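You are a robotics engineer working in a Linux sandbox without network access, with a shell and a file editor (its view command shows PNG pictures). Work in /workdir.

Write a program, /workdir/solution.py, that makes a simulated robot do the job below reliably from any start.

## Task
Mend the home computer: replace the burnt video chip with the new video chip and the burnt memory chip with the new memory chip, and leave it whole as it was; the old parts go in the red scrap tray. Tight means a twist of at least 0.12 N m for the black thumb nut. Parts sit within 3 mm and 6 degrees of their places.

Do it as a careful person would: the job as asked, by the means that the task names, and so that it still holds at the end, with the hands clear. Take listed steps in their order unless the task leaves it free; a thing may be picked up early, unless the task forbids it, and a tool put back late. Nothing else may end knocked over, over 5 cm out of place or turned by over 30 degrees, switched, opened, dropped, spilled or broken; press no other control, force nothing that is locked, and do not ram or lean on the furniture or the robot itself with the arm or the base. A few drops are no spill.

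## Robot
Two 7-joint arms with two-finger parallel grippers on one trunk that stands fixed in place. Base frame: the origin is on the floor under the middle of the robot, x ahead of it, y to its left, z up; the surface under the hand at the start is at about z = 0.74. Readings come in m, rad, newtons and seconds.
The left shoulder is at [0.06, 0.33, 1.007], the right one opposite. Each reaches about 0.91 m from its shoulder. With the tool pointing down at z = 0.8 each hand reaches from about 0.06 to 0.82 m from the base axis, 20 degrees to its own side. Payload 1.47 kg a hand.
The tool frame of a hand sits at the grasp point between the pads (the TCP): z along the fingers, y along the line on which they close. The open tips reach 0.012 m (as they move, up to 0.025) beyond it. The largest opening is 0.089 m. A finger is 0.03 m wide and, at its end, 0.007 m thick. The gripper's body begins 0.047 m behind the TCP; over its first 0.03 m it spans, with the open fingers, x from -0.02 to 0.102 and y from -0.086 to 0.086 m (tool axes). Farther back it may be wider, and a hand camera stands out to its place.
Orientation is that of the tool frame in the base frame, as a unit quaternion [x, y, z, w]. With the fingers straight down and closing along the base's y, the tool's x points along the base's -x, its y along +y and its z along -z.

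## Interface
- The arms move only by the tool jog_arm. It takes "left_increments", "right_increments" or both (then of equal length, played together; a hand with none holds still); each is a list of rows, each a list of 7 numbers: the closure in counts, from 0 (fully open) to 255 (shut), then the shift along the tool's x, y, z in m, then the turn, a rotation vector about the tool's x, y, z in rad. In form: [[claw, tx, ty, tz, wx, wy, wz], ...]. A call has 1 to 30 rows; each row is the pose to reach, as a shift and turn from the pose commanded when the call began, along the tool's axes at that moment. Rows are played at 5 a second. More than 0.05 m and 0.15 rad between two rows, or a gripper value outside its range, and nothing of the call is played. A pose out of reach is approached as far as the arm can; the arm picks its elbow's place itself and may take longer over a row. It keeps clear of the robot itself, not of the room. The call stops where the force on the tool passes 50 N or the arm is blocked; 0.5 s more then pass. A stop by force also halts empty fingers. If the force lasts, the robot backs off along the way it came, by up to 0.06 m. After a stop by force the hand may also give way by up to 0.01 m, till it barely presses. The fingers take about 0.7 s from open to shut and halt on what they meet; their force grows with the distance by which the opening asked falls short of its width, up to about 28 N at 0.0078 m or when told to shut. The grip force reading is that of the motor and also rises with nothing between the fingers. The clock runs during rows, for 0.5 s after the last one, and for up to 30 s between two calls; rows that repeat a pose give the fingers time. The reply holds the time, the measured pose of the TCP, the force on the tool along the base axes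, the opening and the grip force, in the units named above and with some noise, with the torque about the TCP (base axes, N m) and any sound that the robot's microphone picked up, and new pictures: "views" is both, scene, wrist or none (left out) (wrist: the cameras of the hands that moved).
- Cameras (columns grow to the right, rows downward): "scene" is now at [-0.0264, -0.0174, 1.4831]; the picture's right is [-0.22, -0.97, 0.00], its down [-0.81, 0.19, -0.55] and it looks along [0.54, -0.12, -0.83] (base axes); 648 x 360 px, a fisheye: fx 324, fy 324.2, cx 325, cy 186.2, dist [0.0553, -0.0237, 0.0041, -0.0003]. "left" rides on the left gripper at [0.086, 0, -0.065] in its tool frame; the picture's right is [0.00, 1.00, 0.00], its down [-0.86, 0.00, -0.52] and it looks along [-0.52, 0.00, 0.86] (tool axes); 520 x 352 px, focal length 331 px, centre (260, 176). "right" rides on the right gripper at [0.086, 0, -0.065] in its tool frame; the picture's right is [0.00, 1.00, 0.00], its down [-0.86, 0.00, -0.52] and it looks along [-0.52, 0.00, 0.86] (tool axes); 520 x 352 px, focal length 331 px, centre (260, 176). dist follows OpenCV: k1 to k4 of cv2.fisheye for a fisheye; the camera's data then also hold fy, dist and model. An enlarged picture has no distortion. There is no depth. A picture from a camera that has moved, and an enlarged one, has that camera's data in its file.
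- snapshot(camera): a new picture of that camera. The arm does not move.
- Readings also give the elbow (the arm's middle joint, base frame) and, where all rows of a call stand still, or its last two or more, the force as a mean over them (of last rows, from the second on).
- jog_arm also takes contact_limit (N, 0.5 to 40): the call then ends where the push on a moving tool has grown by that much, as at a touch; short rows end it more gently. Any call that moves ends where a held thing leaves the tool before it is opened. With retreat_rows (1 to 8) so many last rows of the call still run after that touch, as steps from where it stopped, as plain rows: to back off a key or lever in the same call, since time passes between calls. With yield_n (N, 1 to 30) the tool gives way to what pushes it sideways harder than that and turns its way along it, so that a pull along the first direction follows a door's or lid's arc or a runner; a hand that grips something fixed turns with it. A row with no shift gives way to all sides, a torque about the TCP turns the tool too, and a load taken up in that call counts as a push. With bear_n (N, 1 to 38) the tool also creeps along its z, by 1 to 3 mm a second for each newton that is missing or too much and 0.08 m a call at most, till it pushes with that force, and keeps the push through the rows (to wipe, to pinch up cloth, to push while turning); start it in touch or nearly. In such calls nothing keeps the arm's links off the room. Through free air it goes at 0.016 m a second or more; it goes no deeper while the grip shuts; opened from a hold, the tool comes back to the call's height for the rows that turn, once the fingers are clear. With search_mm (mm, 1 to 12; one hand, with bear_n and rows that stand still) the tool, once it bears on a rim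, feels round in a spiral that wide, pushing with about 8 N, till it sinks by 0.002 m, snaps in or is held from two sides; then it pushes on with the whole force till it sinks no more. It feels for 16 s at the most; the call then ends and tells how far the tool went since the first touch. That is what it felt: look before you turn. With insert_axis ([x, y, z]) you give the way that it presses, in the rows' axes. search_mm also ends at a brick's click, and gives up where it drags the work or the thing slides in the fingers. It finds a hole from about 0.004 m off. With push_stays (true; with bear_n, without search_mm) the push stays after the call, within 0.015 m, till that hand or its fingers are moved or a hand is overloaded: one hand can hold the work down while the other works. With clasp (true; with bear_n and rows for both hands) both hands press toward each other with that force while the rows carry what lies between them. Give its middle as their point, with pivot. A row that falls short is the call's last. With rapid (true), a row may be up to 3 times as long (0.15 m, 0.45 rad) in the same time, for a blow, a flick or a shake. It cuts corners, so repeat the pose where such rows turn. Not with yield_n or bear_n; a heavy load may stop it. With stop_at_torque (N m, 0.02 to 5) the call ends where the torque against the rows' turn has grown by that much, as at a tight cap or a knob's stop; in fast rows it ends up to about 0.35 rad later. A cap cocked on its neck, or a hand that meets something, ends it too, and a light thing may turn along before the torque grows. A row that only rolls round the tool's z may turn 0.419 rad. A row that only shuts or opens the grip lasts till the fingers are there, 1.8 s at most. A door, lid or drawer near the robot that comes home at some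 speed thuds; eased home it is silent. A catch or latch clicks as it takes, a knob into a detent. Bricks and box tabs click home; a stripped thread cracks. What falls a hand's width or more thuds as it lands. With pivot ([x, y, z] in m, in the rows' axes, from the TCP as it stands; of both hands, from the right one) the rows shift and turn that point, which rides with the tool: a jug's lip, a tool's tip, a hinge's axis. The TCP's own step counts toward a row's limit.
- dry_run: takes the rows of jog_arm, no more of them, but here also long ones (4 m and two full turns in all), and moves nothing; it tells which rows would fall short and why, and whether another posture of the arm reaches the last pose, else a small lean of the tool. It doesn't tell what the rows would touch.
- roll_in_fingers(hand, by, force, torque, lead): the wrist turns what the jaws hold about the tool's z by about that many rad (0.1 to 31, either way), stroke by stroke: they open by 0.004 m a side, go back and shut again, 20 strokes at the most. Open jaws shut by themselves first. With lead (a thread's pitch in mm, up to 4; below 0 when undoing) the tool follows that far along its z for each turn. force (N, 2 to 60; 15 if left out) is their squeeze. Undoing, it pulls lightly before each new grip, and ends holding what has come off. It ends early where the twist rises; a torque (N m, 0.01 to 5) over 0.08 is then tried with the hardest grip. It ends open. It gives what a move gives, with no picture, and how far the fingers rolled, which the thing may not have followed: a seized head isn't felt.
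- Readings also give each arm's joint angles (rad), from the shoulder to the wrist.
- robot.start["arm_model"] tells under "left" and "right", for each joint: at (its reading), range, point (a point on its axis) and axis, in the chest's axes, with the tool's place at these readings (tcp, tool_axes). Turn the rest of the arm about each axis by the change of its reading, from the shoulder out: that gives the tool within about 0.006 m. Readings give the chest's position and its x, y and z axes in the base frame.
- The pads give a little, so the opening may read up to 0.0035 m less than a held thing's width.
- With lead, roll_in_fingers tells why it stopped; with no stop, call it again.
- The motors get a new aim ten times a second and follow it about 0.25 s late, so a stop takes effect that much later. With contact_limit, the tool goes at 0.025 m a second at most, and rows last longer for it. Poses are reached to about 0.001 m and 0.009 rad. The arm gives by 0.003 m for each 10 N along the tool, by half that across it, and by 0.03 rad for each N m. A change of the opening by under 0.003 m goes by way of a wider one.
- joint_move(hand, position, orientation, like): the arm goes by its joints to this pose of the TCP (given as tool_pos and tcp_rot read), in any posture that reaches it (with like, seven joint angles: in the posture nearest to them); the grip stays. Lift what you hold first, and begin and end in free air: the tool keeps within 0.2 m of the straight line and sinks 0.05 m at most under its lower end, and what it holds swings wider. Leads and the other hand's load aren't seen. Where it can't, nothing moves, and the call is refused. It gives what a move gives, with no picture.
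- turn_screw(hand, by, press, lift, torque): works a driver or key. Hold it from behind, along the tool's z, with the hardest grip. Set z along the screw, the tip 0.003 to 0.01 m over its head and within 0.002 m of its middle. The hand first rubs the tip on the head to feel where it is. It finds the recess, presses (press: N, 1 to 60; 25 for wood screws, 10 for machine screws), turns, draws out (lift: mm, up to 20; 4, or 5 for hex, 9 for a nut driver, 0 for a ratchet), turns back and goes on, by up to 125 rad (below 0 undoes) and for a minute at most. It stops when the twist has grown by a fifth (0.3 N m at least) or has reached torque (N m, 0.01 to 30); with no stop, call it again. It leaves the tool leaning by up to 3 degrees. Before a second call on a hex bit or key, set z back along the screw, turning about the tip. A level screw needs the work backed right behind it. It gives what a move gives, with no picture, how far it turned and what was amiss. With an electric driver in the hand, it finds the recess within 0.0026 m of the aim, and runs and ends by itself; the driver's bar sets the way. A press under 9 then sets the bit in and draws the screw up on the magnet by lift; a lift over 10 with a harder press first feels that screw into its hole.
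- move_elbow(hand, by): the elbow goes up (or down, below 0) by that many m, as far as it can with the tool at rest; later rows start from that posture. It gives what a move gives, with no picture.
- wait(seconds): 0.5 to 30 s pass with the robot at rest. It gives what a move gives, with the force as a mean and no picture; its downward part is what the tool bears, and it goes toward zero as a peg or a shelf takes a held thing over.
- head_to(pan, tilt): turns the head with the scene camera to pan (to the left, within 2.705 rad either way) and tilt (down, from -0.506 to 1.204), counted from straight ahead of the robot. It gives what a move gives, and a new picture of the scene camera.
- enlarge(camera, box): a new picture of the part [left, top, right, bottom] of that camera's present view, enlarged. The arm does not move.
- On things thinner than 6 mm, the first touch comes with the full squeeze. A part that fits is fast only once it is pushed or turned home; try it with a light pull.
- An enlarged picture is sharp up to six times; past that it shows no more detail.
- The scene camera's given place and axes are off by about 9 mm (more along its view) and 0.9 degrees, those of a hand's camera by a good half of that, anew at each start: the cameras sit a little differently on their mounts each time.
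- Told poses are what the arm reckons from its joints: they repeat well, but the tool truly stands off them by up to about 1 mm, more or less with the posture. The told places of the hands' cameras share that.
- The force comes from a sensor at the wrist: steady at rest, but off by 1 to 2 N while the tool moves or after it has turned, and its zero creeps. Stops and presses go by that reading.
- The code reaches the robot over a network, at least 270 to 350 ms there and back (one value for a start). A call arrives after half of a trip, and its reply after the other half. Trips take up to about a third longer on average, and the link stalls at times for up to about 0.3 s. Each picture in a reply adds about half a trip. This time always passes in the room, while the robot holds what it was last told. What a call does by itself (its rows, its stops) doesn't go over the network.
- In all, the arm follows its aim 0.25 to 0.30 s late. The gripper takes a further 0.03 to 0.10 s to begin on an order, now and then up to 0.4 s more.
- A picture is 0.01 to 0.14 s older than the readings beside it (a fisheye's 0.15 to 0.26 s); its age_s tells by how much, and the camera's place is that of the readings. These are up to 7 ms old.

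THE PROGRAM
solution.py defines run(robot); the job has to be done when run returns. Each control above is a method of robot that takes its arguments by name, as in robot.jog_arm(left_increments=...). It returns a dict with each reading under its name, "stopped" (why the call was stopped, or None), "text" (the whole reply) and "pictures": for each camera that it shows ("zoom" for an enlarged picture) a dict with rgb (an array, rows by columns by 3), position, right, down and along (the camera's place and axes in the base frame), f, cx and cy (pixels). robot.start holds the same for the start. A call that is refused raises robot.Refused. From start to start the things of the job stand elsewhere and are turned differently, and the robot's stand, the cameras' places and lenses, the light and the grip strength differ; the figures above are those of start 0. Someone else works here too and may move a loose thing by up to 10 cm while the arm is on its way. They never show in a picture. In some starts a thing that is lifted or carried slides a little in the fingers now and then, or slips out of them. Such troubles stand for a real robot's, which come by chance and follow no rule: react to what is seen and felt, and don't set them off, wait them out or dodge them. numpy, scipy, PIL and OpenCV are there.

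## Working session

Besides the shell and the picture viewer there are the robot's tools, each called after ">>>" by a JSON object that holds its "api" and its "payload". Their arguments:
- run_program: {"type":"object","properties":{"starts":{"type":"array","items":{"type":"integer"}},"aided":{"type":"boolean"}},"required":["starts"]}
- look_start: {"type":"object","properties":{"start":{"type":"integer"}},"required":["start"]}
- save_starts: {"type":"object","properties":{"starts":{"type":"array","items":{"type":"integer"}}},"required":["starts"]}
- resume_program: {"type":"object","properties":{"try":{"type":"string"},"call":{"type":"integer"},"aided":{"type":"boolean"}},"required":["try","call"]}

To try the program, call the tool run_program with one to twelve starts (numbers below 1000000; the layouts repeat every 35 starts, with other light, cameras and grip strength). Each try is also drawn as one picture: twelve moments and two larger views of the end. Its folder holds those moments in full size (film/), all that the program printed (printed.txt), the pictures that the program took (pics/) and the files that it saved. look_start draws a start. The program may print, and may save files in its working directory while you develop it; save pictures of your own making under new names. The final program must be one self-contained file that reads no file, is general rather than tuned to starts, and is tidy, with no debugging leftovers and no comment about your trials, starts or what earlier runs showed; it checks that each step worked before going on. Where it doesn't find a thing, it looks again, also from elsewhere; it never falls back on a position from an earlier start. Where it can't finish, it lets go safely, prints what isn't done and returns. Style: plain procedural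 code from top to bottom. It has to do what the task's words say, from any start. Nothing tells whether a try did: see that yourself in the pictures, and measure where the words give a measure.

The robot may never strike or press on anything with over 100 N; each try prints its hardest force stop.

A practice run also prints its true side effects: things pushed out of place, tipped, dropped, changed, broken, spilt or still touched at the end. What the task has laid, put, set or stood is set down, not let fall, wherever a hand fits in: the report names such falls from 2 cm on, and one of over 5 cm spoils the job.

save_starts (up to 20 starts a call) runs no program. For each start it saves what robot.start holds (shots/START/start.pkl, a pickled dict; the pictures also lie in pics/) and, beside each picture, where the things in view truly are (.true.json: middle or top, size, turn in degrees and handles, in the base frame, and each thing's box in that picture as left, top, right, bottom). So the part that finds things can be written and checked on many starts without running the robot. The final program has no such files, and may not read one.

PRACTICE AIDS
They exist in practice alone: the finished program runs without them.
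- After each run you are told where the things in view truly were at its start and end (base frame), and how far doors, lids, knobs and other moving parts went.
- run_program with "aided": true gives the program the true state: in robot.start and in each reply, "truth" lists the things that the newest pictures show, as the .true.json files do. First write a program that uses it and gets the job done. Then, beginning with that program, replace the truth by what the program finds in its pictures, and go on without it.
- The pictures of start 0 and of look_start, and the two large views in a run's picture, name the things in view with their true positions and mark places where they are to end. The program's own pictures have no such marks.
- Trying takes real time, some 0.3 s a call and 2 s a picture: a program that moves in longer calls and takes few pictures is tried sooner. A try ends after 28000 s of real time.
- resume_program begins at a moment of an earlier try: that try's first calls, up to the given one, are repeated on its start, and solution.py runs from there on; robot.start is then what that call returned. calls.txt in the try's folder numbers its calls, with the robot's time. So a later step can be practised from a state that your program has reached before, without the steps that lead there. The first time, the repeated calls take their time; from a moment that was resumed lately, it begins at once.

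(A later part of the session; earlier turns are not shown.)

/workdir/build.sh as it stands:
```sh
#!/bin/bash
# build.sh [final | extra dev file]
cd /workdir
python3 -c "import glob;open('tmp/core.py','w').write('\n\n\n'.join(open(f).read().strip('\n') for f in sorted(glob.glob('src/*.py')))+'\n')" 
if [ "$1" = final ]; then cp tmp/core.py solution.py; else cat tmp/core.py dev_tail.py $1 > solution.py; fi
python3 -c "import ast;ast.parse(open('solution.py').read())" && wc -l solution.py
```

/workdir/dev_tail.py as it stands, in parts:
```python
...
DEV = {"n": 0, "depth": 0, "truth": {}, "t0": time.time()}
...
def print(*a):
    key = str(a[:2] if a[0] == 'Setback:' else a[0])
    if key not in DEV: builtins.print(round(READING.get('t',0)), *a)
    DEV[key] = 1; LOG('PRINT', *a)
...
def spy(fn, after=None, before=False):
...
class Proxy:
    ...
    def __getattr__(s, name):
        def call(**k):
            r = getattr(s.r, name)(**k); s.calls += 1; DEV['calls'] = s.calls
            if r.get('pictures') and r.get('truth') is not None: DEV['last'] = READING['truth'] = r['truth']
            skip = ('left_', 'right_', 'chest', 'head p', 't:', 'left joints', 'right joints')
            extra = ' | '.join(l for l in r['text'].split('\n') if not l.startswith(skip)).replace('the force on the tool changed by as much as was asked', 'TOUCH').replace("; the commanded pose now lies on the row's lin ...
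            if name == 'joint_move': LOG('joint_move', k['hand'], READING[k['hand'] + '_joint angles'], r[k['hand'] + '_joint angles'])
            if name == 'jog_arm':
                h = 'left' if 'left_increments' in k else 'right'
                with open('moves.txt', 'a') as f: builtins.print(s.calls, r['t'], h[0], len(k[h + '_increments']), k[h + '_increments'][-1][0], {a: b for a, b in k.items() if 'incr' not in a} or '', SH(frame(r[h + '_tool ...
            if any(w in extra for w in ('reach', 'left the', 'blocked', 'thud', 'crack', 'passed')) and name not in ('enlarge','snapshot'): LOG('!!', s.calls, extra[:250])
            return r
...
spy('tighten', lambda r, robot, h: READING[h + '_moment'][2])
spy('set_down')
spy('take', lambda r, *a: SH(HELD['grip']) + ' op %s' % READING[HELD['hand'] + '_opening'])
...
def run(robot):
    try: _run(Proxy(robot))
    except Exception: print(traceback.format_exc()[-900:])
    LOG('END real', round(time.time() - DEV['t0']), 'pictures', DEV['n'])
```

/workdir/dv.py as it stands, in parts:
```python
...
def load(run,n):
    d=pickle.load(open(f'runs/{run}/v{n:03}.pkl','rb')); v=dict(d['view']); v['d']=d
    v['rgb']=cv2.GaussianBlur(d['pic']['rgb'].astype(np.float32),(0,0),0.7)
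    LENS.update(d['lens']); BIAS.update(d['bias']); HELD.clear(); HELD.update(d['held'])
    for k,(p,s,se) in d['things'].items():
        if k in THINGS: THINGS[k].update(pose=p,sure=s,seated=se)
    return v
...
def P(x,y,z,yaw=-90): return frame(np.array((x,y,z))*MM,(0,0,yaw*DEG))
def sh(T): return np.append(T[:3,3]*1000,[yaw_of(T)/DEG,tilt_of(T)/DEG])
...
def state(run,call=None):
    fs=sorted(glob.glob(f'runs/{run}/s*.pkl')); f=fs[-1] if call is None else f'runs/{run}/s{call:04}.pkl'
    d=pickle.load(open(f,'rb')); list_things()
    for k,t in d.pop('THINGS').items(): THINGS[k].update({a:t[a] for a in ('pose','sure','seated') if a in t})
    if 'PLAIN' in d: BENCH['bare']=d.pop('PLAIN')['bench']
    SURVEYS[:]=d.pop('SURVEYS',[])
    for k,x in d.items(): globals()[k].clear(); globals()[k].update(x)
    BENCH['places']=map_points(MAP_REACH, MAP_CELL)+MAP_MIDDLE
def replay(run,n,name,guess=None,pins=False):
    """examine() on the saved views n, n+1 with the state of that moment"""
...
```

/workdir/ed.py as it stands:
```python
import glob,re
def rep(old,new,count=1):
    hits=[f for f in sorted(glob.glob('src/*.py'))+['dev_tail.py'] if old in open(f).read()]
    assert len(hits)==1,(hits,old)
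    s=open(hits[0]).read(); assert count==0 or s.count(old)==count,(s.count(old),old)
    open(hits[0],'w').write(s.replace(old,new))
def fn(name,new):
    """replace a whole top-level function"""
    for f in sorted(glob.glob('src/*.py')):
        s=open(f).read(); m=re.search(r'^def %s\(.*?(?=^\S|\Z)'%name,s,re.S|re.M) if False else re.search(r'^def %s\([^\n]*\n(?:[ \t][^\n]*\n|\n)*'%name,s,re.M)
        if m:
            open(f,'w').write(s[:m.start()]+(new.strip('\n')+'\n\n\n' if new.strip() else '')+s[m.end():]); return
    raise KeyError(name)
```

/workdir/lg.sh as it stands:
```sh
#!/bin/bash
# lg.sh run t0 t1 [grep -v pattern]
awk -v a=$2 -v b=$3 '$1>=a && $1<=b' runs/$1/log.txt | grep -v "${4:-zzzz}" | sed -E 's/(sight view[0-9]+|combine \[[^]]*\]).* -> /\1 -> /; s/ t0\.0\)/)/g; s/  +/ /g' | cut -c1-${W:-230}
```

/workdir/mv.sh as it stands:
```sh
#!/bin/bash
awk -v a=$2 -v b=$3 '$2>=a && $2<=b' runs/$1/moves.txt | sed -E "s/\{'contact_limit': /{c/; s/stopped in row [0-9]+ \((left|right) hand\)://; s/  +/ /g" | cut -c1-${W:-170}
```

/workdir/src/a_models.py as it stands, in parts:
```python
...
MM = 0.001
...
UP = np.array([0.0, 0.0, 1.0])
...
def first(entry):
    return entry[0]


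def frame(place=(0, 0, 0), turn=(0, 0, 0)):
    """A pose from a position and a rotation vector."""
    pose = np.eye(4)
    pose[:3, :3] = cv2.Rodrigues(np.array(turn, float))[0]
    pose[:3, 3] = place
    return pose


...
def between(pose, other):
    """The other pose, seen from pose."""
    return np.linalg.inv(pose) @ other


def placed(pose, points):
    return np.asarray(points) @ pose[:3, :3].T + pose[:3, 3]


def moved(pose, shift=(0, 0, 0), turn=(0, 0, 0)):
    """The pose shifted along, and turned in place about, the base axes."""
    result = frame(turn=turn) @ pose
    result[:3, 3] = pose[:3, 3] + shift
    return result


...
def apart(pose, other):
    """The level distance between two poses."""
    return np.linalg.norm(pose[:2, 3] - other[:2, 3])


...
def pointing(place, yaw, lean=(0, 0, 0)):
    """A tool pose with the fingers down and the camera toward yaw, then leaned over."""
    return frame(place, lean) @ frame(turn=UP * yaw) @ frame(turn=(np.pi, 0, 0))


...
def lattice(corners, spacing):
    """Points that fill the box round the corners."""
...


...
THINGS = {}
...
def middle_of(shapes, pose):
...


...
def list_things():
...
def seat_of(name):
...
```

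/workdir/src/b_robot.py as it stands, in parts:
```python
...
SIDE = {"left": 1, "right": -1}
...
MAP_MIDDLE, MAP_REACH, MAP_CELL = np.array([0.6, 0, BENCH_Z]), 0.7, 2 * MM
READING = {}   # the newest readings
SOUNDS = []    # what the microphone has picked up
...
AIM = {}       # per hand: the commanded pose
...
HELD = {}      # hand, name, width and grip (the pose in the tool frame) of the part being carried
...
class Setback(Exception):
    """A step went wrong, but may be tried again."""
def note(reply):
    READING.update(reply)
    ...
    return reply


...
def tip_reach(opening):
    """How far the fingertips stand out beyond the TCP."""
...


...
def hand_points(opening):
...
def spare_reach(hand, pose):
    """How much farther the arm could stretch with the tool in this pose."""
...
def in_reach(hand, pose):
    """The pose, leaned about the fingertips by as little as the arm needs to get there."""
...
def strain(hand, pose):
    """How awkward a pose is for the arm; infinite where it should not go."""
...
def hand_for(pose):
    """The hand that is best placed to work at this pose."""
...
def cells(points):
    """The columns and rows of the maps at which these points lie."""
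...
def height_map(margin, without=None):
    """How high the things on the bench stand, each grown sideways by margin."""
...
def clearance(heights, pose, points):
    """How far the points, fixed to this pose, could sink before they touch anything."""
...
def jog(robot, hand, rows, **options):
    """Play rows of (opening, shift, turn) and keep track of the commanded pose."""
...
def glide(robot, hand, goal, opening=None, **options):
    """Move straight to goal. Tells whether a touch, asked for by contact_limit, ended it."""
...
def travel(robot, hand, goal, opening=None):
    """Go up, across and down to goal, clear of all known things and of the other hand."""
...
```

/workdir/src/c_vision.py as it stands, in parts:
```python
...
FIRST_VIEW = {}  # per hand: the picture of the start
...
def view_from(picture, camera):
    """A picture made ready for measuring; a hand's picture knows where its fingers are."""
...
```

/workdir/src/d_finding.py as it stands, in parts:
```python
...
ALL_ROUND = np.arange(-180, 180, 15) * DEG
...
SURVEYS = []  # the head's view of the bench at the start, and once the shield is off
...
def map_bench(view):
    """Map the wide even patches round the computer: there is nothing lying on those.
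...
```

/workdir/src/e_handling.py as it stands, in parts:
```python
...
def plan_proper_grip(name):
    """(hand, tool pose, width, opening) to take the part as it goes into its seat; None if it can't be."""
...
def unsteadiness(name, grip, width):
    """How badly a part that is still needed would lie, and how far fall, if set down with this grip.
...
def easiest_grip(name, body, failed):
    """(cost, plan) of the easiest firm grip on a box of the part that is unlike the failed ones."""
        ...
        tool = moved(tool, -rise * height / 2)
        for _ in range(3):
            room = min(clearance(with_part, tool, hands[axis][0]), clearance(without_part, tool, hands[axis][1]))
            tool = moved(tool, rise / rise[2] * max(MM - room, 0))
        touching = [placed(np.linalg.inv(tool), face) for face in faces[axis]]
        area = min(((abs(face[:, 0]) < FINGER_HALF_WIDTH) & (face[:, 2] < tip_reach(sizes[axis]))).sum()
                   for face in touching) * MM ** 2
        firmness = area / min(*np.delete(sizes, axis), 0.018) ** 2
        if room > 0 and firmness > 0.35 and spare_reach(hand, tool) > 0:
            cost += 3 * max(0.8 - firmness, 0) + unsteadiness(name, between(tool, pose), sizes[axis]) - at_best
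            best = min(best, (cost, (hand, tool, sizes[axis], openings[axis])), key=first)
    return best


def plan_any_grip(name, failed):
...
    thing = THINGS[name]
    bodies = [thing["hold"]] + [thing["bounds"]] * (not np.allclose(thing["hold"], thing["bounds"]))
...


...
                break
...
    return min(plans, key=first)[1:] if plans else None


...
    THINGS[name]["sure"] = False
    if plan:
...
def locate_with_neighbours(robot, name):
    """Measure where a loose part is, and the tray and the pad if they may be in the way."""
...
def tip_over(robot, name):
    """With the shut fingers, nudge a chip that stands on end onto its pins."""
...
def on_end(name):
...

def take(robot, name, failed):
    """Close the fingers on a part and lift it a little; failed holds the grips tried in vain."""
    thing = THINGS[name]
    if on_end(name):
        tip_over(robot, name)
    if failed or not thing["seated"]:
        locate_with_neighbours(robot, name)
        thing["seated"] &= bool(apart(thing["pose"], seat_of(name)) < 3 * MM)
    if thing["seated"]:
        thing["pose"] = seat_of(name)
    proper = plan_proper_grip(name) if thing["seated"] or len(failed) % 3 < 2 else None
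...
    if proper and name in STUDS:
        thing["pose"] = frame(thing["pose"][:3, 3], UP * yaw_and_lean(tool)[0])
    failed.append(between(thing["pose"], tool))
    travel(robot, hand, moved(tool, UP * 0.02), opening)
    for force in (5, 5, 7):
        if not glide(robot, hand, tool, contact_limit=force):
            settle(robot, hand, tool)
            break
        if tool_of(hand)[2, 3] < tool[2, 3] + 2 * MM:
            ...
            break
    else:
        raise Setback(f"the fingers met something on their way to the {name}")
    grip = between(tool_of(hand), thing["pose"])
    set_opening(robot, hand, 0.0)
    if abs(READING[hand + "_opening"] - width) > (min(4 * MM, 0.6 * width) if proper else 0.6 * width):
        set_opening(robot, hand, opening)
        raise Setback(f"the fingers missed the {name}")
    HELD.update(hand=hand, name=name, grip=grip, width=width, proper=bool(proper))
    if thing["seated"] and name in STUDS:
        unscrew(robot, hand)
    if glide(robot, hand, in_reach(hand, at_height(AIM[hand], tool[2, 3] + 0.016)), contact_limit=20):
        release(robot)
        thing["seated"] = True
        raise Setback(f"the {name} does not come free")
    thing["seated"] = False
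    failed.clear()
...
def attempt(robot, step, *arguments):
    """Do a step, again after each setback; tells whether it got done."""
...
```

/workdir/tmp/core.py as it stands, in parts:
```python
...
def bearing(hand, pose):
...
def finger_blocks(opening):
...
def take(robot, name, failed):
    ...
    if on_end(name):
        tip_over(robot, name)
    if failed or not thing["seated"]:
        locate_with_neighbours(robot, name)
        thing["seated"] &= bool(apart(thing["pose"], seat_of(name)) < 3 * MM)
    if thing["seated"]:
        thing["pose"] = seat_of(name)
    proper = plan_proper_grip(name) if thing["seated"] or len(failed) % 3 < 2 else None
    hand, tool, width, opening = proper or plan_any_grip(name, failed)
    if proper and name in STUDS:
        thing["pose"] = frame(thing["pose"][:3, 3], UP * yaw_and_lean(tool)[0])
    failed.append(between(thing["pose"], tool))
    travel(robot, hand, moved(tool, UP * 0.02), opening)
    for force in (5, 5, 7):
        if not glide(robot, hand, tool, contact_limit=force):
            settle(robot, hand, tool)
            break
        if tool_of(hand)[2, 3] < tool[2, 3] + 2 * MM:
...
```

```bash
cd /workdir && grep -n "front\|shows_pins\|pierced" src/*.py | cut -c1-150 && cat > tmp/e.py <<'E'
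from ed import *
fn('plan_any_grip','''def plan_any_grip(name, failed):
    """(hand, tool pose, width, opening) to take the part by its hold or as a whole; None if it can't be."""
    thing = THINGS[name]
    bodies = [thing["hold"]] + [thing["bounds"]] * (not np.allclose(thing["hold"], thing["bounds"]))
    return min((easiest_grip(name, body, failed) for body in bodies), key=first)[1]


def plan_drag(name):
    """(hand, tool pose, shift) to slide a part, with the shut fingers on its top, to where it has more room."""
    pose, heights = THINGS[name]["pose"], height_map(0, name)
    hand, body, points = hand_for(pose), lattice(THINGS[name]["bounds"], 4 * MM), hand_points(0)
    middle, foot = middle_of(THINGS[name]["shapes"], pose), placed(pose, body)[:, 2].min()
    crowding = cv2.GaussianBlur(np.clip(heights - foot, 0, 0.008), (0, 0), 0.012 / MAP_CELL)
    top, gap = middle - UP * clearance(height_map(0), frame(), [middle]), min(clearance(heights, pose, body), 0)
    shifts, plans = [], []
    for angle in ALL_ROUND:
        for shift in np.outer(np.arange(4, 45, 4) * MM, (np.cos(angle), np.sin(angle), 0)):
            if clearance(heights, moved(pose, shift), body) < gap - 3 * MM:
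                break
            columns, rows = cells(placed(moved(pose, shift), body)).T
            if np.linalg.norm(shift) > 0.01:
                shifts.append((100 * crowding[rows, columns].mean() + shift[0] + np.linalg.norm(shift), shift))
    for (cost, shift), yaw in itertools.product(sorted(shifts, key=first)[:20], ALL_ROUND):
        tool = in_reach(hand, pointing(top + UP * tip_reach(0), yaw))
        tips = placed(tool, points)
        tool = moved(tool, top - tips[tips[:, 2] < tips[:, 2].min() + MM].mean(axis=0))
        if min(clearance(heights, moved(tool, share * shift), points) for share in (0, 0.5, 1)) > MM:
            plans.append((cost + abs(tool[2, 0]) + strain(hand, in_reach(hand, tool)), hand, tool, shift))
    return min(plans, key=first)[1:] if plans else None


def drag_clear(robot, name):
    """Slide a part that is hemmed in to where the fingers get at it better."""
    plan = plan_drag(name)
    THINGS[name]["sure"] = False
    if plan:
        hand, tool, shift = plan
        travel(robot, hand, moved(tool, UP * 0.015), 0.0)
        glide(robot, hand, in_reach(hand, moved(tool, -UP * 4 * MM)), contact_limit=4)
        way = AIM[hand][:3, :3].T @ shift
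        jog(robot, hand, [(0.0, share * way, (0, 0, 0)) for share in np.linspace(0, 1, 15)], bear_n=4)
        THINGS[name]["pose"] = moved(THINGS[name]["pose"], shift / 2)
''')
rep('''    hand, tool, width, opening = proper or plan_any_grip(name, failed)
''','''    plan = proper or (len(failed) % 2 == 0 or thing["seated"]) and plan_any_grip(name, failed)
    if not plan:
        failed.append(frame())
        drag_clear(robot, name)
        raise Setback(f"the {name} is hard to get at")
    hand, tool, width, opening = plan
''')
E
PYTHONPATH=. python3 tmp/e.py; cat > tmp/q.py <<'E'
exec(open('dv.py').read())
for run,call,name in [('035_start177',292,'new video chip'),('035_start177',302,'new video chip'),('035_start176',429,'new memory chip'),('035_start176',443,'new memory chip'),('035_start176',None,'new memory chip'),('035_start99',259,'burnt video chip'),('034_start81',368,'new video chip')]:
    state(run,call); map_bench(SURVEYS[0])
    t=time.time(); p=plan_drag(name)
    print(run, sh(THINGS[name]['pose']), p and (p[0], sh(p[1]), p[2]*1000), time.time()-t)
E
python3 tmp/q.py
```

```text
src/b_robot.py:21:BENCH = {}     # its "front" edge; maps of the cells' "places", "bare" patches and the "heights" of other things
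src/c_vision.py:338:def shows_pins(view, shapes, pose):
src/d_finding.py:84:        if (apart(pose, THINGS["computer"]["pose"]) < WORK_RADIUS and pose[0, 3] > BENCH["front"]
src/d_finding.py:136:    BENCH["front"] = BENCH["places"][BENCH["bare"] > 0, 0].min(initial=TRUNK_CLEARANCE)
src/d_finding.py:175:def pierced(view, pose):
src/d_finding.py:194:        holes = sum(pierced(view, trial) for view in views if name == "shield")
src/d_finding.py:250:    spots = [pose for _, pose in spots if shows_pins(view, shapes, pose) and not explained(view, name, pose)]
src/d_finding.py:255:    if score < 0.25 or sum(shows_pins(view, shapes, pose) for view in views) < 2:
035_start177 [ 835.14   97.8   744.   -119.44   24.05] ('left', array([832.04,  99.54, 778.58,  74.9 , 160.  ]), array([-38.11,  22.  ,   0.  ])) 0.39284324645996094
035_start177 [ 837.43   87.91  742.67 -124.21   28.27] ('left', array([833.7 ,  90.03, 776.77,  74.85, 159.  ]), array([-31.11,  31.11,   0.  ])) 0.40957117080688477
035_start176 [681.81 134.45 752.   -12.93   0.  ] ('left', array([681.81, 134.45, 785.26, -15.  , 180.  ]), array([-11.31, -11.31,   0.  ])) 0.24323630332946777
035_start176 [683.93 135.91 752.    -4.07   0.  ] ('left', array([683.93, 135.91, 785.26, -15.  , 180.  ]), array([-14.14, -14.14,   0.  ])) 0.24304842948913574
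035_start176 [685.14 137.3  750.31  -0.37  18.04] ('left', array([685.06, 138.69, 783.82, -15.  , 180.  ]), array([-20.78, -12.  ,   0.  ])) 0.24446940422058105
035_start99 [713.31  67.88 739.6  -85.47   0.  ] ('left', array([713.31,  67.88, 772.86, -15.  , 180.  ]), array([10.35, 38.64,  0.  ])) 0.24906063079833984
034_start81 [556.39  69.54 749.35 141.31 111.49] ('left', array([558.98,  72.83, 781.07, -15.  , 180.  ]), array([-44.,  -0.,   0.])) 0.24316668510437012
```

```bash
cd /workdir && cat > x_res.py <<'E'

CASES = [('035_start177', 302, 662.1, 'fit', 'new video chip'), ('035_start176', 429, 872.9, 'fit', 'new memory chip'),
         ('035_start176', 452, 907.8, 'fit', 'new memory chip'), ('035_start99', 259, 613.2, 'scrap', 'burnt video chip')]
def restore(robot, f):
    for table in (READING, SOUNDS, HELD): table.clear()
    note(robot.start); list_things()
    d = pickle.load(open(f, 'rb'))
    for k, t in d.pop('THINGS').items(): THINGS[k].update({a: t[a] for a in ('pose', 'sure', 'seated') if a in t})
    SURVEYS[:] = d.pop('SURVEYS')
    for k, x in d.items(): globals()[k].update(x)
    map_bench(SURVEYS[0])
    note(robot.wait(seconds=0.5))
    for hand in SIDE: FIRST_VIEW[hand] = view_from(robot.snapshot(camera=hand)['pictures'][hand], hand)
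spy('plan_drag', lambda r, *a: r and r[2] * 1000)
def _run(robot):
    run_, call, t, step, name = min(CASES, key=lambda c: abs(c[2] - robot.start['t']))
    restore(robot, '/workdir/runs/%s/s%04d.pkl' % (run_, call))
    print(attempt(robot, globals()[step], name, [frame()]))
E
./build.sh x_res.py; sed -n 300,304p runs/035_start177/calls.txt | cut -c1-150
```

```text
2032 solution.py
300 660.8 s jog_arm
301 662.1 s wait
302 662.4 s enlarge
303 668.6 s jog_arm
304 671.0 s jog_arm
```

>>> {"api": "resume_program", "payload": {"try": "035_start177", "call": 302, "aided": true}}

```text
start 177: the program ran to its end; ended at 843 s after 97 calls; force stops 0; side effects: none; picture: runs/036_start177/film.png
truly, at the start (base frame, m): tin shield middle [0.615, 0.018, 0.777], turned -90.0 degrees; new video chip middle [0.834, 0.099, 0.748], turned -119.0 degrees; new memory chip middle [0.753, 0.054, 0.745], turned -127.0 degrees; sound chip middle [0.577, -0.096, 0.758], turned -90.0 degrees; system chip middle [0.613, -0.096, 0.758], turned -90.0 degrees; black thumb nut middle [0.663, 0.08, 0.791], turned -90.0 degrees; black thumb nut middle [0.663, -0.044, 0.791], turned -90.0 degrees; black thumb nut middle [0.567, -0.044, 0.791], turned -90.0 degrees; scrap top [0.79, -0.085, 0.744], turned -90.0 degrees; control panel middle [0.64, -0.285, 0.753], turned 0.0 degrees; panel rest middle [0.64, -0.285, 0.746], turned 0.0 degrees
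truly, at the end (base frame, m): tin shield middle [0.405, -0.158, 0.764], turned -90.0 degrees; new video chip middle [0.651, 0.022, 0.758], turned -90.0 degrees; processor chip middle [0.616, 0.022, 0.758], turned -90.0 degrees; new memory chip middle [0.753, 0.054, 0.745], turned -127.0 degrees; sound chip middle [0.577, -0.096, 0.758], turned -90.0 degrees; system chip middle [0.613, -0.096, 0.758], turned -90.0 degrees; heat sink middle [0.606, 0.2, 0.749], turned -90.0 degrees; clock board middle [0.58, 0.024, 0.769], turned -90.0 degrees; burnt video chip middle [0.79, -0.102, 0.749], turned -120.0 degrees; chip pad middle [0.825, 0.032, 0.744], turned -90.0 degrees; red scrap tray middle [0.79, -0.085, 0.751], turned -90.0 degrees; yellow cloth middle [0.613, 0.555, 0.76], its own corners [[0.509, 0.598, 0.75], [0.551, 0.516, 0.741], [0.666, 0.466, 0.741], [0.635, 0.623, 0.742]], 23% lying open; control panel middle [0.64, -0.285, 0.753], turned 0.0 degrees; home computer leaflet middle [0.991, -0.043, 0.873], turned -91.0 degrees; folded black t-shirt middle [0.442, 0.84, 0.775], turned -89.0 degrees; sticker box middle [0.765, 0.76, 0.755], turned -95.0 degrees
694 Setback: the new video chip is hard to get at
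842 True
```

```bash
cd /workdir && W=220 ./lg.sh 036_start177 600 900 "sight\|combine"; ./mv.sh 036_start177 678 700 | cut -c1-260
```

```text
 664.1 >>> fit new video chip call 3 real 559
 680.3 examine new video chip (837.4 87.9 742.7 y-124.2 t28.3) False -> (837.4 87.7 743.3 y-124.2 t28.5) T[[836 89 748] y-124.0 t29 z[0.74, 0.757]] 
 680.3 plan_proper_grip new video chip -> None 
 680.3 plan_drag new video chip -> [left (833.7 89.8 777.9 y74.8 t-21.0) ] [-31.1 31.1 0. ] 
 694.5 PRINT Setback: the new video chip is hard to get at
 694.5 >>> fit new video chip call 18 real 583
 711.2 examine new video chip (821.9 103.3 743.3 y-124.2 t28.5) False -> None T[[822 101 745] y-125.0 t180 z[0.74, 0.749]] cpu3.6
 739.0 examine_pins new video chip (821.9 103.3 743.3 y-124.2 t28.5) -> (820.6 100.9 747.5 y55.6 t-9.2) T[[822 101 745] y-125.0 t180 z[0.74, 0.749]] cpu14.6
 739.0 plan_any_grip new video chip [(0.0 0.0 0.0 y0.0) (0.0 0.0 0.0 y0.0)] -> [right (809.4 89.1 767.4 y47.8 t-60.0) 0.0160 0.0273] cpu1.6
 772.6 take new video chip [(0.0 0.0 0.0 y0.0) (0.0 0.0 0.0 y0.0)] -> None (-8.9 -0.2 24.1 y-19.9 t59.2) op 0.0163 cpu19.9
 772.6 plan_free_place -> (507.2 225.8 779.6 y144.2 t-36.4) 
 786.2 set_down (507.2 225.8 779.6 y144.2 t-36.4) -> None 
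 807.2 examine new video chip (502.3 227.6 740.0 y-47.0) False -> (509.1 230.2 740.0 y156.2) T[[509 230 745] y156.0 t0 z[0.74, 0.749]] 
 807.2 plan_proper_grip new video chip -> [right (509.1 230.2 768.6 y-23.8 t-0.0) 0.0160 0.0260] 
 819.8 take new video chip [..] -> None (-0.7 -0.2 28.0 y-179.7 t-0.2) op 0.016 
 827.6 inspect_grip -> True (-0.3 0.1 28.5 y-179.9 t-0.3)(651.0 22.9 769.1 y-89.7 t0.3)T[[652 23 774] y-90.0 t0 z[0.769, 0.779]] 
 834.0 insert -> True 
 842.1 examine new video chip (650.7 22.3 753.0 y-90.0) True -> (650.5 22.9 753.0 y-90.1) T[[651 22 758] y-90.0 t0 z[0.753, 0.762]] 
 842.1 PRINT True
 842.1 END real 722 pictures 13
11 679.0 l 1 0 (800.4 88.3 807.5 y-30.4 t-14.7) F [0.1, -0.3, -0.8] Mz -0.01 op 0.0887 0.0 j 0.4 1.2 -0.4 0.7 0.4 1.0 -0.3 
14 683.3 l 1 0 (799.9 88.3 826.3 y-30.3 t-15.3) F [0.0, -0.7, -0.1] Mz 0.02 op 0.0887 0.1 j 0.5 1.2 -0.4 0.7 0.4 1.0 -0.3 
15 687.1 l 14 255 (832.3 89.8 826.6 y75.2 t-23.3) F [-0.7, -0.1, 0.3] Mz 0.01 op 0.0 22.4 j 0.5 1.3 -0.6 0.7 0.6 0.9 1.4 
16 689.0 l 1 255 (832.5 89.6 794.1 y75.2 t-23.3) F [-0.4, -0.5, 0.7] Mz 0.04 op 0.0 23.0 j 0.5 1.3 -0.5 0.7 0.6 0.8 1.4 
17 690.6 l 1 255 {c4} (833.7 88.8 778.6 y75.1 t-23.6) F [0.0, -0.1, 3.4] Mz 0.01 op 0.0 23.0 j 0.5 1.4 -0.5 0.6 0.6 0.8 1.4 
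18 694.5 l 15 255 {'bear_n': 4} (803.0 120.2 771.6 y75.0 t-23.3) F [0.3, -0.1, 0.2] Mz -0.01 op 0.0 22.8 j 0.6 1.1 -0.5 1.1 0.7 0.6 1.2 
19 695.9 l 2 255 (802.0 120.2 823.6 y75.2 t-23.3) F [-0.1, 0.4, -0.5] Mz -0.03 op 0.0 22.3 j 0.6 1.0 -0.5 1.1 0.7 0.7 1.3 
20 699.5 l 14 0 (816.1 104.4 824.4 y-30.6 t-17.2) F [0.5, -0.5, -0.8] Mz 0.0 op 0.0887 0.1 j 0.4 1.2 -0.2 0.6 0.3 1.0 -0.3 
```

```bash
cd /workdir && cat > tmp/e.py <<'E'
from ed import *
fn('plan_drag','''def roomier_shifts(hand, name, heights):
    """(cost, shift) for the short slides that give a part more room or bring it nearer, best first."""
    pose, body = THINGS[name]["pose"], lattice(THINGS[name]["bounds"], 4 * MM)
    walls = np.clip(heights - placed(pose, body)[:, 2].min(), 0, 8 * MM)
    crowding = cv2.GaussianBlur(100 * walls, (0, 0), 0.012 / MAP_CELL)

    def cost(shift):
        columns, rows = cells(placed(pose, body) + shift).T
        too_far = max(-spare_reach(hand, pointing(pose[:3, 3] + shift, 0)), 0)
        return crowding[rows, columns].mean() + 2 * too_far + np.linalg.norm(shift)

    def free(shift):
        return clearance(heights, moved(pose, shift), body) > min(clearance(heights, pose, body), 0) - 3 * MM

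    rays = [np.outer(np.arange(4, 45, 4) * MM, (np.cos(angle), np.sin(angle), 0)) for angle in ALL_ROUND]
    shifts = [(cost(shift), shift) for ray in rays for shift in itertools.takewhile(free, ray)]
    return [entry for entry in sorted(shifts, key=first)[:20] if entry[0] < cost(np.zeros(3)) - 0.02]
''')
fn('drag_clear','''def drag_clear(robot, name):
    """With the shut fingers on its top, slide a chip to where it is easier to take, if there is such a place."""
    thing, heights, points = THINGS[name], height_map(0, name), hand_points(0)
    hand, middle = hand_for(thing["pose"]), middle_of(thing["shapes"], thing["pose"])
    top = middle - UP * clearance(height_map(0), frame(), [middle])
    plans = [(np.inf, None, None)]
    for (cost, shift), yaw in itertools.product(roomier_shifts(hand, name, heights), ALL_ROUND):
        tool = in_reach(hand, pointing(top + UP * tip_reach(0), yaw))
        effort, tips = cost + abs(tool[2, 0]) + strain(hand, tool), placed(tool, points)
        lowest = tips[tips[:, 2] < tips[:, 2].min() + MM].mean(axis=0)
        tool = moved(tool, top - 4 * MM * shift / np.linalg.norm(shift) - lowest)
        if min(clearance(heights, moved(tool, share * shift), points) for share in (0, 0.5, 1)) > MM:
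            plans.append((effort, tool, shift))
    _, tool, shift = min(plans, key=first)
    if tool is not None:
        travel(robot, hand, moved(tool, UP * 0.015), 0.0)
        glide(robot, hand, in_reach(hand, moved(tool, -UP * 4 * MM)), contact_limit=4)
        thing.update(pose=moved(thing["pose"], shift / 2), sure=False)
        way = shift @ AIM[hand][:3, :3]
        jog(robot, hand, [(0.0, share * way, (0, 0, 0)) for share in np.linspace(0, 1, 15)], bear_n=4)
        AIM[hand] = tool_of(hand)
        locate(robot, name)
''')
rep('''    plan = proper or (len(failed) % 2 == 0 or thing["seated"]) and plan_any_grip(name, failed)
    if not plan:
        failed.append(frame())
        drag_clear(robot, name)
        raise Setback(f"the {name} is hard to get at")
    hand, tool, width, opening = plan
''','''XXPLAN''')
s=open('src/e_handling.py').read()
i=s.index('def take(robot'); j=s.index('XXPLAN')+6
s=s[:i]+'''def choose_grip(robot, name, failed):
    """See how a part lies and plan a grip: (whether it is a proper one, hand, tool pose, width, opening)."""
    thing = THINGS[name]
    if on_end(name):
        tip_over(robot, name)
    if failed or not thing["seated"]:
        locate_with_neighbours(robot, name)
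        thing["seated"] &= bool(apart(thing["pose"], seat_of(name)) < 3 * MM)
    if thing["seated"]:
        thing["pose"] = seat_of(name)
    elif failed and "chip" in name and not plan_proper_grip(name):
        drag_clear(robot, name)
    proper = plan_proper_grip(name) if thing["seated"] or len(failed) % 3 < 2 else None
    plan = proper or plan_any_grip(name, failed)
    if plan is None:
        thing["sure"] = False
        failed.append(frame())
        raise Setback(f"no grip reaches the {name}")
    return (bool(proper), *plan)


def take(robot, name, failed):
    """Close the fingers on a part and lift it a little; failed holds the grips tried in vain."""
    thing = THINGS[name]
    proper, hand, tool, width, opening = choose_grip(robot, name, failed)
'''+s[j:]
s=s.replace("proper=bool(proper))","proper=proper)")
open('src/e_handling.py','w').write(s)
rep("if room > 0 and firmness > 0.35 and spare_reach(hand, tool) > 0:","if room > 0 and firmness > (0.35 if len(failed) < 2 else 0.15) and spare_reach(hand, tool) > 0:")
rep("cost += 3 * max(0.8 - firmness, 0) + unsteadiness(name, between(tool, pose), sizes[axis]) - at_best",
"""cost += 3 * max(0.8 - firmness, 0) + 30 * max(0.35 - firmness, 0)
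            cost += unsteadiness(name, between(tool, pose), sizes[axis]) - at_best""")
E
PYTHONPATH=. python3 tmp/e.py; grep -l "no grip" runs/*/printed.txt | while read f; do d=$(dirname $f); echo $d $(grep -B3 -m1 "no grip" $d/log.txt | grep -o "examine.* -> ([^)]*)" | tail -1 | sed 's/(.*->//'); done; cat > tmp/q.py <<'E'
exec(open('dv.py').read())
def travel(r,h,g,o): print('   ',h,sh(g))
def glide(*a,**k): pass
def jog(r,h,rows,**k): print('    shift',AIM[h][:3,:3]@rows[-1][1]*1000)
def locate(*a): pass
def tool_of(h): return AIM[h]
for run,call,name in [('035_start177',292,'new video chip'),('035_start177',302,'new video chip'),('035_start176',429,'new memory chip'),('035_start176',443,'new memory chip'),('035_start176',None,'new memory chip'),('035_start99',259,'burnt video chip'),('034_start81',368,'new video chip')]:
    state(run,call); map_bench(SURVEYS[0])
    print(run, sh(THINGS[name]['pose'])); drag_clear(None,name)
for x in (450,850,900,930,960,990):
    state('035_start176',429); map_bench(SURVEYS[0]); name='new memory chip'
    THINGS[name]['pose']=P(x,250,740,40); print(x, plan_any_grip(name,[]) is not None); drag_clear(None,name)
E
python3 tmp/q.py
```

```text
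runs/012_start6 examine burnt video chip (798.0 -70.9 740.3 y-82.3 t0.0)
runs/013_start19 examine new video chip (858.6 -4.3 740.0 y95.5 t0.0)
runs/013_start2 examine new video chip (846.0 95.9 742.8 y-131.4 t30.3)
runs/013_start20 examine new video chip (850.2 154.3 740.0 y-53.2 t0.0)
runs/016_start0 examine new memory chip (854.0 98.2 745.2 y-133.6 t19.6)
runs/016_start33 examine burnt memory chip (751.1 -29.3 737.9 y-90.1 t101.0)
runs/019_start36 examine clock board (450.4 104.6 750.3 y-90.0 t-2.5)
runs/019_start67 examine clock board (449.6 -105.3 751.1 y90.1 t-3.0)
runs/020_start38 examine shield (546.1 75.3 764.4 y77.8 t15.1)
runs/020_start39 examine shield (597.7 152.8 757.4 y91.0 t14.2)
runs/020_start40 examine clock board (539.9 -26.1 760.5 y-90.1 t38.5)
runs/020_start43 examine shield (483.7 53.8 760.7 y-85.2 t20.5)
runs/020_start51 examine burnt video chip (832.5 -128.5 744.1 y141.1 t0.0)
runs/032_start75 examine heat sink (572.7 15.1 770.9 y-73.6 t-23.2)
runs/032_start86 examine near nut (594.2 -38.9 752.4 y-112.9 t0.0)
runs/034_start70 examine heat sink (641.4 44.5 765.8 y-92.7 t66.4)
runs/034_start81 examine_pins new video chip (556.4 69.5 749.4 y141.3 t-68.5)
runs/035_start176 examine new memory chip (685.1 137.7 749.6 y-0.5 t18.1)
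runs/035_start177 examine new video chip (837.4 87.9 742.7 y-124.2 t28.3)
runs/035_start184 examine_pins new video chip (216.4 -256.4 741.7 y125.3 t-53.9)
runs/035_start99 examine burnt video chip (713.3 67.9 739.6 y-85.5 t0.0)
035_start177 [ 835.14   97.8   744.   -119.44   24.05]
    left [835.51  97.54 793.58  74.9  160.  ]
    shift [-38.11  22.     0.  ]
035_start177 [ 837.43   87.91  742.67 -124.21   28.27]
    left [836.53  87.2  791.77  74.85 159.  ]
    shift [-31.11  31.11   0.  ]
035_start176 [681.81 134.45 752.   -12.93   0.  ]
    left [683.81 137.91 800.26 -15.   180.  ]
    shift [ -6.   -10.39  -0.  ]
035_start176 [683.93 135.91 752.    -4.07   0.  ]
    left [685.93 139.38 800.26 -15.   180.  ]
    shift [ -8.   -13.86   0.  ]
035_start176 [685.14 137.3  750.31  -0.37  18.04]
035_start99 [713.31  67.88 739.6  -85.47   0.  ]
    left [712.28  64.01 787.86   0.   180.  ]
    shift [11.39 42.5  -0.  ]
034_start81 [556.39  69.54 749.35 141.31 111.49]
    left [562.98  72.83 796.07 -15.   180.  ]
    shift [-16.  -0.   0.]
450 True
850 True
    left [855.52 256.16 789.56  75.37 163.5 ]
    shift [-44.  -0.   0.]
900 True
    left [900.21 260.34 789.35  76.3  149.5 ]
    shift [-44.  -0.   0.]
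930 True
    left [960.51 255.92 787.96  77.47 138.  ]
    shift [-44.  -0.   0.]
960 False
990 False
```

```bash
cd /workdir && cat > tmp/e.py <<'E'
from ed import *
rep("""        effort, tips = cost + abs(tool[2, 0]) + strain(hand, tool), placed(tool, points)
""","""        effort, tips = cost + abs(tool[2, 0]) + strain(hand, tool), placed(tool, np.vstack(finger_blocks(0)))
""")
s=open('dev_tail.py').read()
s=s.replace("            r = getattr(s.r, name)(**k);","            if READING.get('t', 0) > 2500 or time.time() - DEV['t0'] > 2700: raise RuntimeError('dev cap')\n            r = getattr(s.r, name)(**k);")
s=s.replace("traceback.format_exc()[-900:]","traceback.format_exc()[-(30 if 'dev cap' in traceback.format_exc()[-30:] else 900):]")
open('dev_tail.py','w').write(s)
E
PYTHONPATH=. python3 tmp/e.py; python3 tmp/q.py | tail -14; sed -i "s/^spy('set_down')/spy('set_down'); spy('drag_clear'); spy('tip_over')/" dev_tail.py; ./build.sh x_slip.py; python3 lint.py; awk 'length>119' tmp/core.py; W=200 ./lg.sh 035_start183 1175 1700 "sight\|combine" | head -30; W=200 ./lg.sh 035_start178 425 800 "sight\|combine\|candidates" | cut -c1-170| awk 'NR<8 || /-> \(/'; ./mv.sh 035_start180 630 658 | cut -c1-230
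```

```text
    left [562.98  72.83 796.07 -15.   180.  ]
    shift [-16.  -0.   0.]
450 True
850 True
    left [857.41 263.41 789.9   75.37 163.5 ]
    shift [-44.  -0.   0.]
900 True
    left [901.09 263.97 789.67  76.3  149.5 ]
    shift [-44.  -0.   0.]
930 True
    left [922.7  236.68 787.61  88.65 138.  ]
    shift [-44.  -0.   0.]
960 False
990 False
2056 solution.py
match_pins unused {'score'}
[]
blank runs 0 'the computer is shut again.")\n'
1181.3 PRINT Setback: the burnt memory chip slipped out of the fingers
1181.3 >>> scrap burnt memory chip call 553 real 1310
1192.4 examine burnt memory chip (740.0 14.0 744.0 y-90.0) False -> None T[[774 -14 749] y-90.0 t180 z[0.744, 0.753]] cpu3.6
1213.8 examine_pins burnt memory chip (740.0 14.0 744.0 y-90.0) -> (773.6 -14.8 753.0 y91.2) T[[774 -14 749] y-90.0 t180 z[0.744, 0.753]] cpu11.3
1213.8 plan_proper_grip burnt memory chip -> None 
1243.4 examine burnt memory chip (773.6 -14.8 753.0 y91.2) False -> None T[[774 -14 749] y-90.0 t180 z[0.744, 0.753]] cpu4.3
1268.0 examine_pins burnt memory chip (773.6 -14.8 753.0 y91.2) -> None T[[774 -14 749] y-90.0 t180 z[0.744, 0.753]] cpu12.0
1289.0 changes view73 burnt memory chip -> [(770.4 -29.4 744.0 y0.0) (783.9 212.0 740.0 y0.0) (519.4 120.3 756.0 y0.0) (322.8 -205.3 740.0 y0.0)] 
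1289.0 candidates [view74 view75] burnt memory chip False -> [(568.1 142.6 740.0 y107.5)] cpu4.1
1304.0 examine burnt memory chip (770.4 -29.4 744.0 y0.0) False -> None T[[774 -14 749] y-90.0 t180 z[0.744, 0.753]] 
1324.6 examine_pins burnt memory chip (770.4 -29.4 744.0 y0.0) -> None T[[774 -14 749] y-90.0 t180 z[0.744, 0.753]] cpu10.6
1353.8 examine burnt memory chip (783.9 212.0 740.0 y0.0) False -> None cpu3.4
1375.3 examine_pins burnt memory chip (783.9 212.0 740.0 y0.0) -> None cpu11.4
1399.5 examine burnt memory chip (519.4 120.3 756.0 y0.0) False -> None cpu3.3
1415.9 examine_pins burnt memory chip (519.4 120.3 756.0 y0.0) -> None cpu11.1
1441.0 examine burnt memory chip (322.8 -205.3 740.0 y0.0) False -> None cpu3.4
1459.8 examine_pins burnt memory chip (322.8 -205.3 740.0 y0.0) -> None cpu11.5
1485.1 examine burnt memory chip (255.1 430.6 740.0 y0.0) False -> None cpu3.6
1507.6 examine_pins burnt memory chip (255.1 430.6 740.0 y0.0) -> (205.7 425.4 758.6 y144.6 t-55.3) cpu11.0
1507.6 PRINT Setback: the burnt memory chip is not in the tray
1507.6 >>> scrap burnt memory chip call 702 real 1656
1531.8 examine burnt memory chip (205.7 425.4 758.6 y144.6 t-55.3) True -> None cpu4.0
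1547.3 examine_pins burnt memory chip (205.7 425.4 758.6 y144.6 t-55.3) -> (205.3 417.9 759.7 y114.5 t-56.8) cpu10.9
1547.3 plan_proper_grip burnt memory chip -> None 
1547.3 plan_any_grip burnt memory chip [..] -> [right (200.0 410.2 774.5 y151.3 t-50.3) 0.0090 0.0353] 
1563.8 joint_move left [1.676, -0.974, -1.559, 1.574, -0.972, 1.58, -1.454] [0.143, 0.377, -0.726, 1.644, 0.265, 1.222, -2.213]
1584.6 PRINT Setback: the fingers missed the burnt memory chip
1584.6 >>> scrap burnt memory chip call 729 real 1714
1597.7 examine burnt memory chip (205.3 417.9 759.7 y114.5 t-56.8) True -> None cpu1.5
1611.0 examine_pins burnt memory chip (205.3 417.9 759.7 y114.5 t-56.8) -> (208.8 412.6 763.7 y110.6 t-56.0) cpu10.7
 431.0 PRINT Setback: the heat sink slipped out of the fingers
 431.0 >>> take_off heat sink call 171 real 527
 441.3 examine heat sink (531.9 34.4 772.9 y-90.1) False -> None T[[505 27 763] y-80.0 t90 z[0.752, 0.774]] cpu11.6
 458.0 changes view20 heat sink -> [(498.8 30.5 752.0 y0.0) (627.2 28.6 752.0 y0.0)] 
 477.7 examine heat sink (498.8 30.5 752.0 y0.0) False -> None T[[505 27 763] y-80.0 t90 z[0.752, 0.774]] cpu12.5
 500.9 examine heat sink (627.2 28.6 752.0 y0.0) False -> None T[[505 27 763] y-80.0 t90 z[0.752, 0.774]] cpu12.9
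 523.1 examine heat sink (761.0 -51.4 740.0 y-90.0) False -> None T[[505 27 763] y-80.0 t90 z[0.752, 0.774]] cpu3.0
 778.4 examine heat sink (531.9 34.4 772.9 y-90.1) False -> (514.3 28.9 761.8 y-80.0 t89.2) T[[505 27 763] y-80.0 t90 z[0.752, 0.774]] cpu10.2
275 630.2 l 1 255 (676.9 115.6 771.0 y65.7 t-30.3) F [-0.3, -0.1, -0.3] Mz 0.02 op 0.016 27.4 j 0.5 1.1 -0.6 1.1 1.1 1.4 0.9 
276 631.7 l 1 255 {c20} (677.0 115.6 787.1 y65.7 t-30.2) F [0.0, 0.1, 0.3] Mz 0.0 op 0.016 27.9 j 0.5 1.1 -0.6 1.1 1.1 1.4 0.9 
277 633.3 l 2 255 (677.0 115.4 836.7 y65.7 t-30.3) F [0.1, 0.0, 0.6] Mz -0.02 op 0.016 28.3 j 0.5 1.0 -0.7 1.1 1.1 1.5 0.9 
278 637.7 l 18 255 (650.2 210.0 837.4 y0.7 t-59.7) F [0.5, -0.1, 0.3] Mz 0.01 op 0.016 27.5 j 1.5 1.1 -1.2 2.1 2.8 0.4 -1.7 
279 638.8 l 1 255 (650.5 209.6 824.9 y0.5 t-59.8) F [0.0, 0.3, 0.7] Mz -0.04 op 0.016 27.8 j 1.5 1.1 -1.2 2.1 2.8 0.4 -1.8 
280 642.0 l 3 255 {c3.5} (650.8 209.5 774.9 y0.5 t-59.5) F [0.0, 0.1, 1.1] Mz -0.02 op 0.016 28.0 j 1.4 1.2 -1.1 2.0 2.9 0.4 -1.8 TOUCH
281 643.3 l 1 175 (650.1 209.7 775.1 y0.4 t-59.7) F [1.2, -0.2, 2.0] Mz 0.01 op 0.0279 0.0 j 1.4 1.2 -1.1 2.1 2.9 0.4 -1.8 
282 644.3 l 1 175 (649.7 209.6 804.8 y0.5 t-59.9) F [-0.2, -0.2, -0.1] Mz 0.02 op 0.0279 0.1 j 1.4 1.2 -1.2 2.1 2.9 0.4 -1.7 
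283 645.4 l 1 175 (649.7 210.2 838.2 y0.3 t-60.0) F [0.1, 0.0, 0.0] Mz -0.01 op 0.0279 0.0 j 1.5 1.1 -1.2 2.1 2.8 0.4 -1.7 
284 650.4 l 20 255 (676.1 210.1 838.1 y131.5 t-29.9) F [-0.2, -0.2, 0.6] Mz 0.02 op 0.0 22.5 j 0.2 0.7 0.2 1.4 2.7 -0.6 -0.2 
285 653.3 l 20 255 (686.3 209.2 837.8 y-161.7 t-16.2) F [-0.5, -1.2, 1.2] Mz 0.04 op 0.0 22.4 j 0.1 1.3 0.4 0.4 2.6 -1.2 0.7 left hand out of reach, approached as far as 
286 654.5 l 11 255 (686.8 209.9 839.0 y-160.9 t-16.3) F [-1.0, -0.9, 1.2] Mz 0.04 op 0.0 21.8 j 0.2 1.3 0.4 0.4 2.7 -1.2 0.7 left hand out of reach, approached as far as 
287 655.5 l 11 255 (686.8 210.2 838.6 y-159.9 t-16.1) F [-0.9, -0.7, 1.0] Mz 0.03 op 0.0 22.4 j 0.2 1.3 0.4 0.4 2.7 -1.2 0.7 left hand out of reach, approached as far as 
288 656.6 l 11 255 (686.3 210.2 839.4 y-159.2 t-16.1) F [-1.0, -0.8, 1.3] Mz 0.03 op 0.0 22.5 j 0.2 1.3 0.4 0.4 2.7 -1.2 0.7 left hand out of reach, approached as far as 
```

```bash
cd /workdir && cat > tmp/e.py <<'E'
from ed import *
rep("""        tool = in_reach(hand, pointing(top + UP * tip_reach(0), yaw))
""","""        tool = in_reach(hand, pointing(top + UP * tip_reach(0), yaw + bearing(hand, thing["pose"])))
""")
E
PYTHONPATH=. python3 tmp/e.py; python3 tmp/q.py | tail -12; ./build.sh x_slip.py; python3 lint.py; awk 'length>119' tmp/core.py; cat > tmp/q3.py <<'E'
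exec(open('dv.py').read())
r,vs=replay('035_start180',61,'shield'); print(sh(r))
r,vs=replay('035_start184',36,'new video chip',pins=True); print(r)
r,vs=replay('034_start81',43,'new video chip',pins=True); print(sh(r))
E
python3 tmp/q3.py
```

```text
450 True
850 True
    left [853.82 250.02 789.25  84.21 163.5 ]
    shift [-44.  -0.   0.]
900 True
    left [897.75 250.6  788.45  84.55 149.5 ]
    shift [-44.  -0.   0.]
930 True
    left [923.02 251.01 786.71  84.74 138.  ]
    shift [-44.  -0.   0.]
960 False
990 False
2056 solution.py
match_pins unused {'score'}
[]
blank runs 0 'the computer is shut again.")\n'
[564.84 -31.44 751.95 -89.83   0.  ]
None
[556.39  69.54 749.35 141.31 111.49]
```

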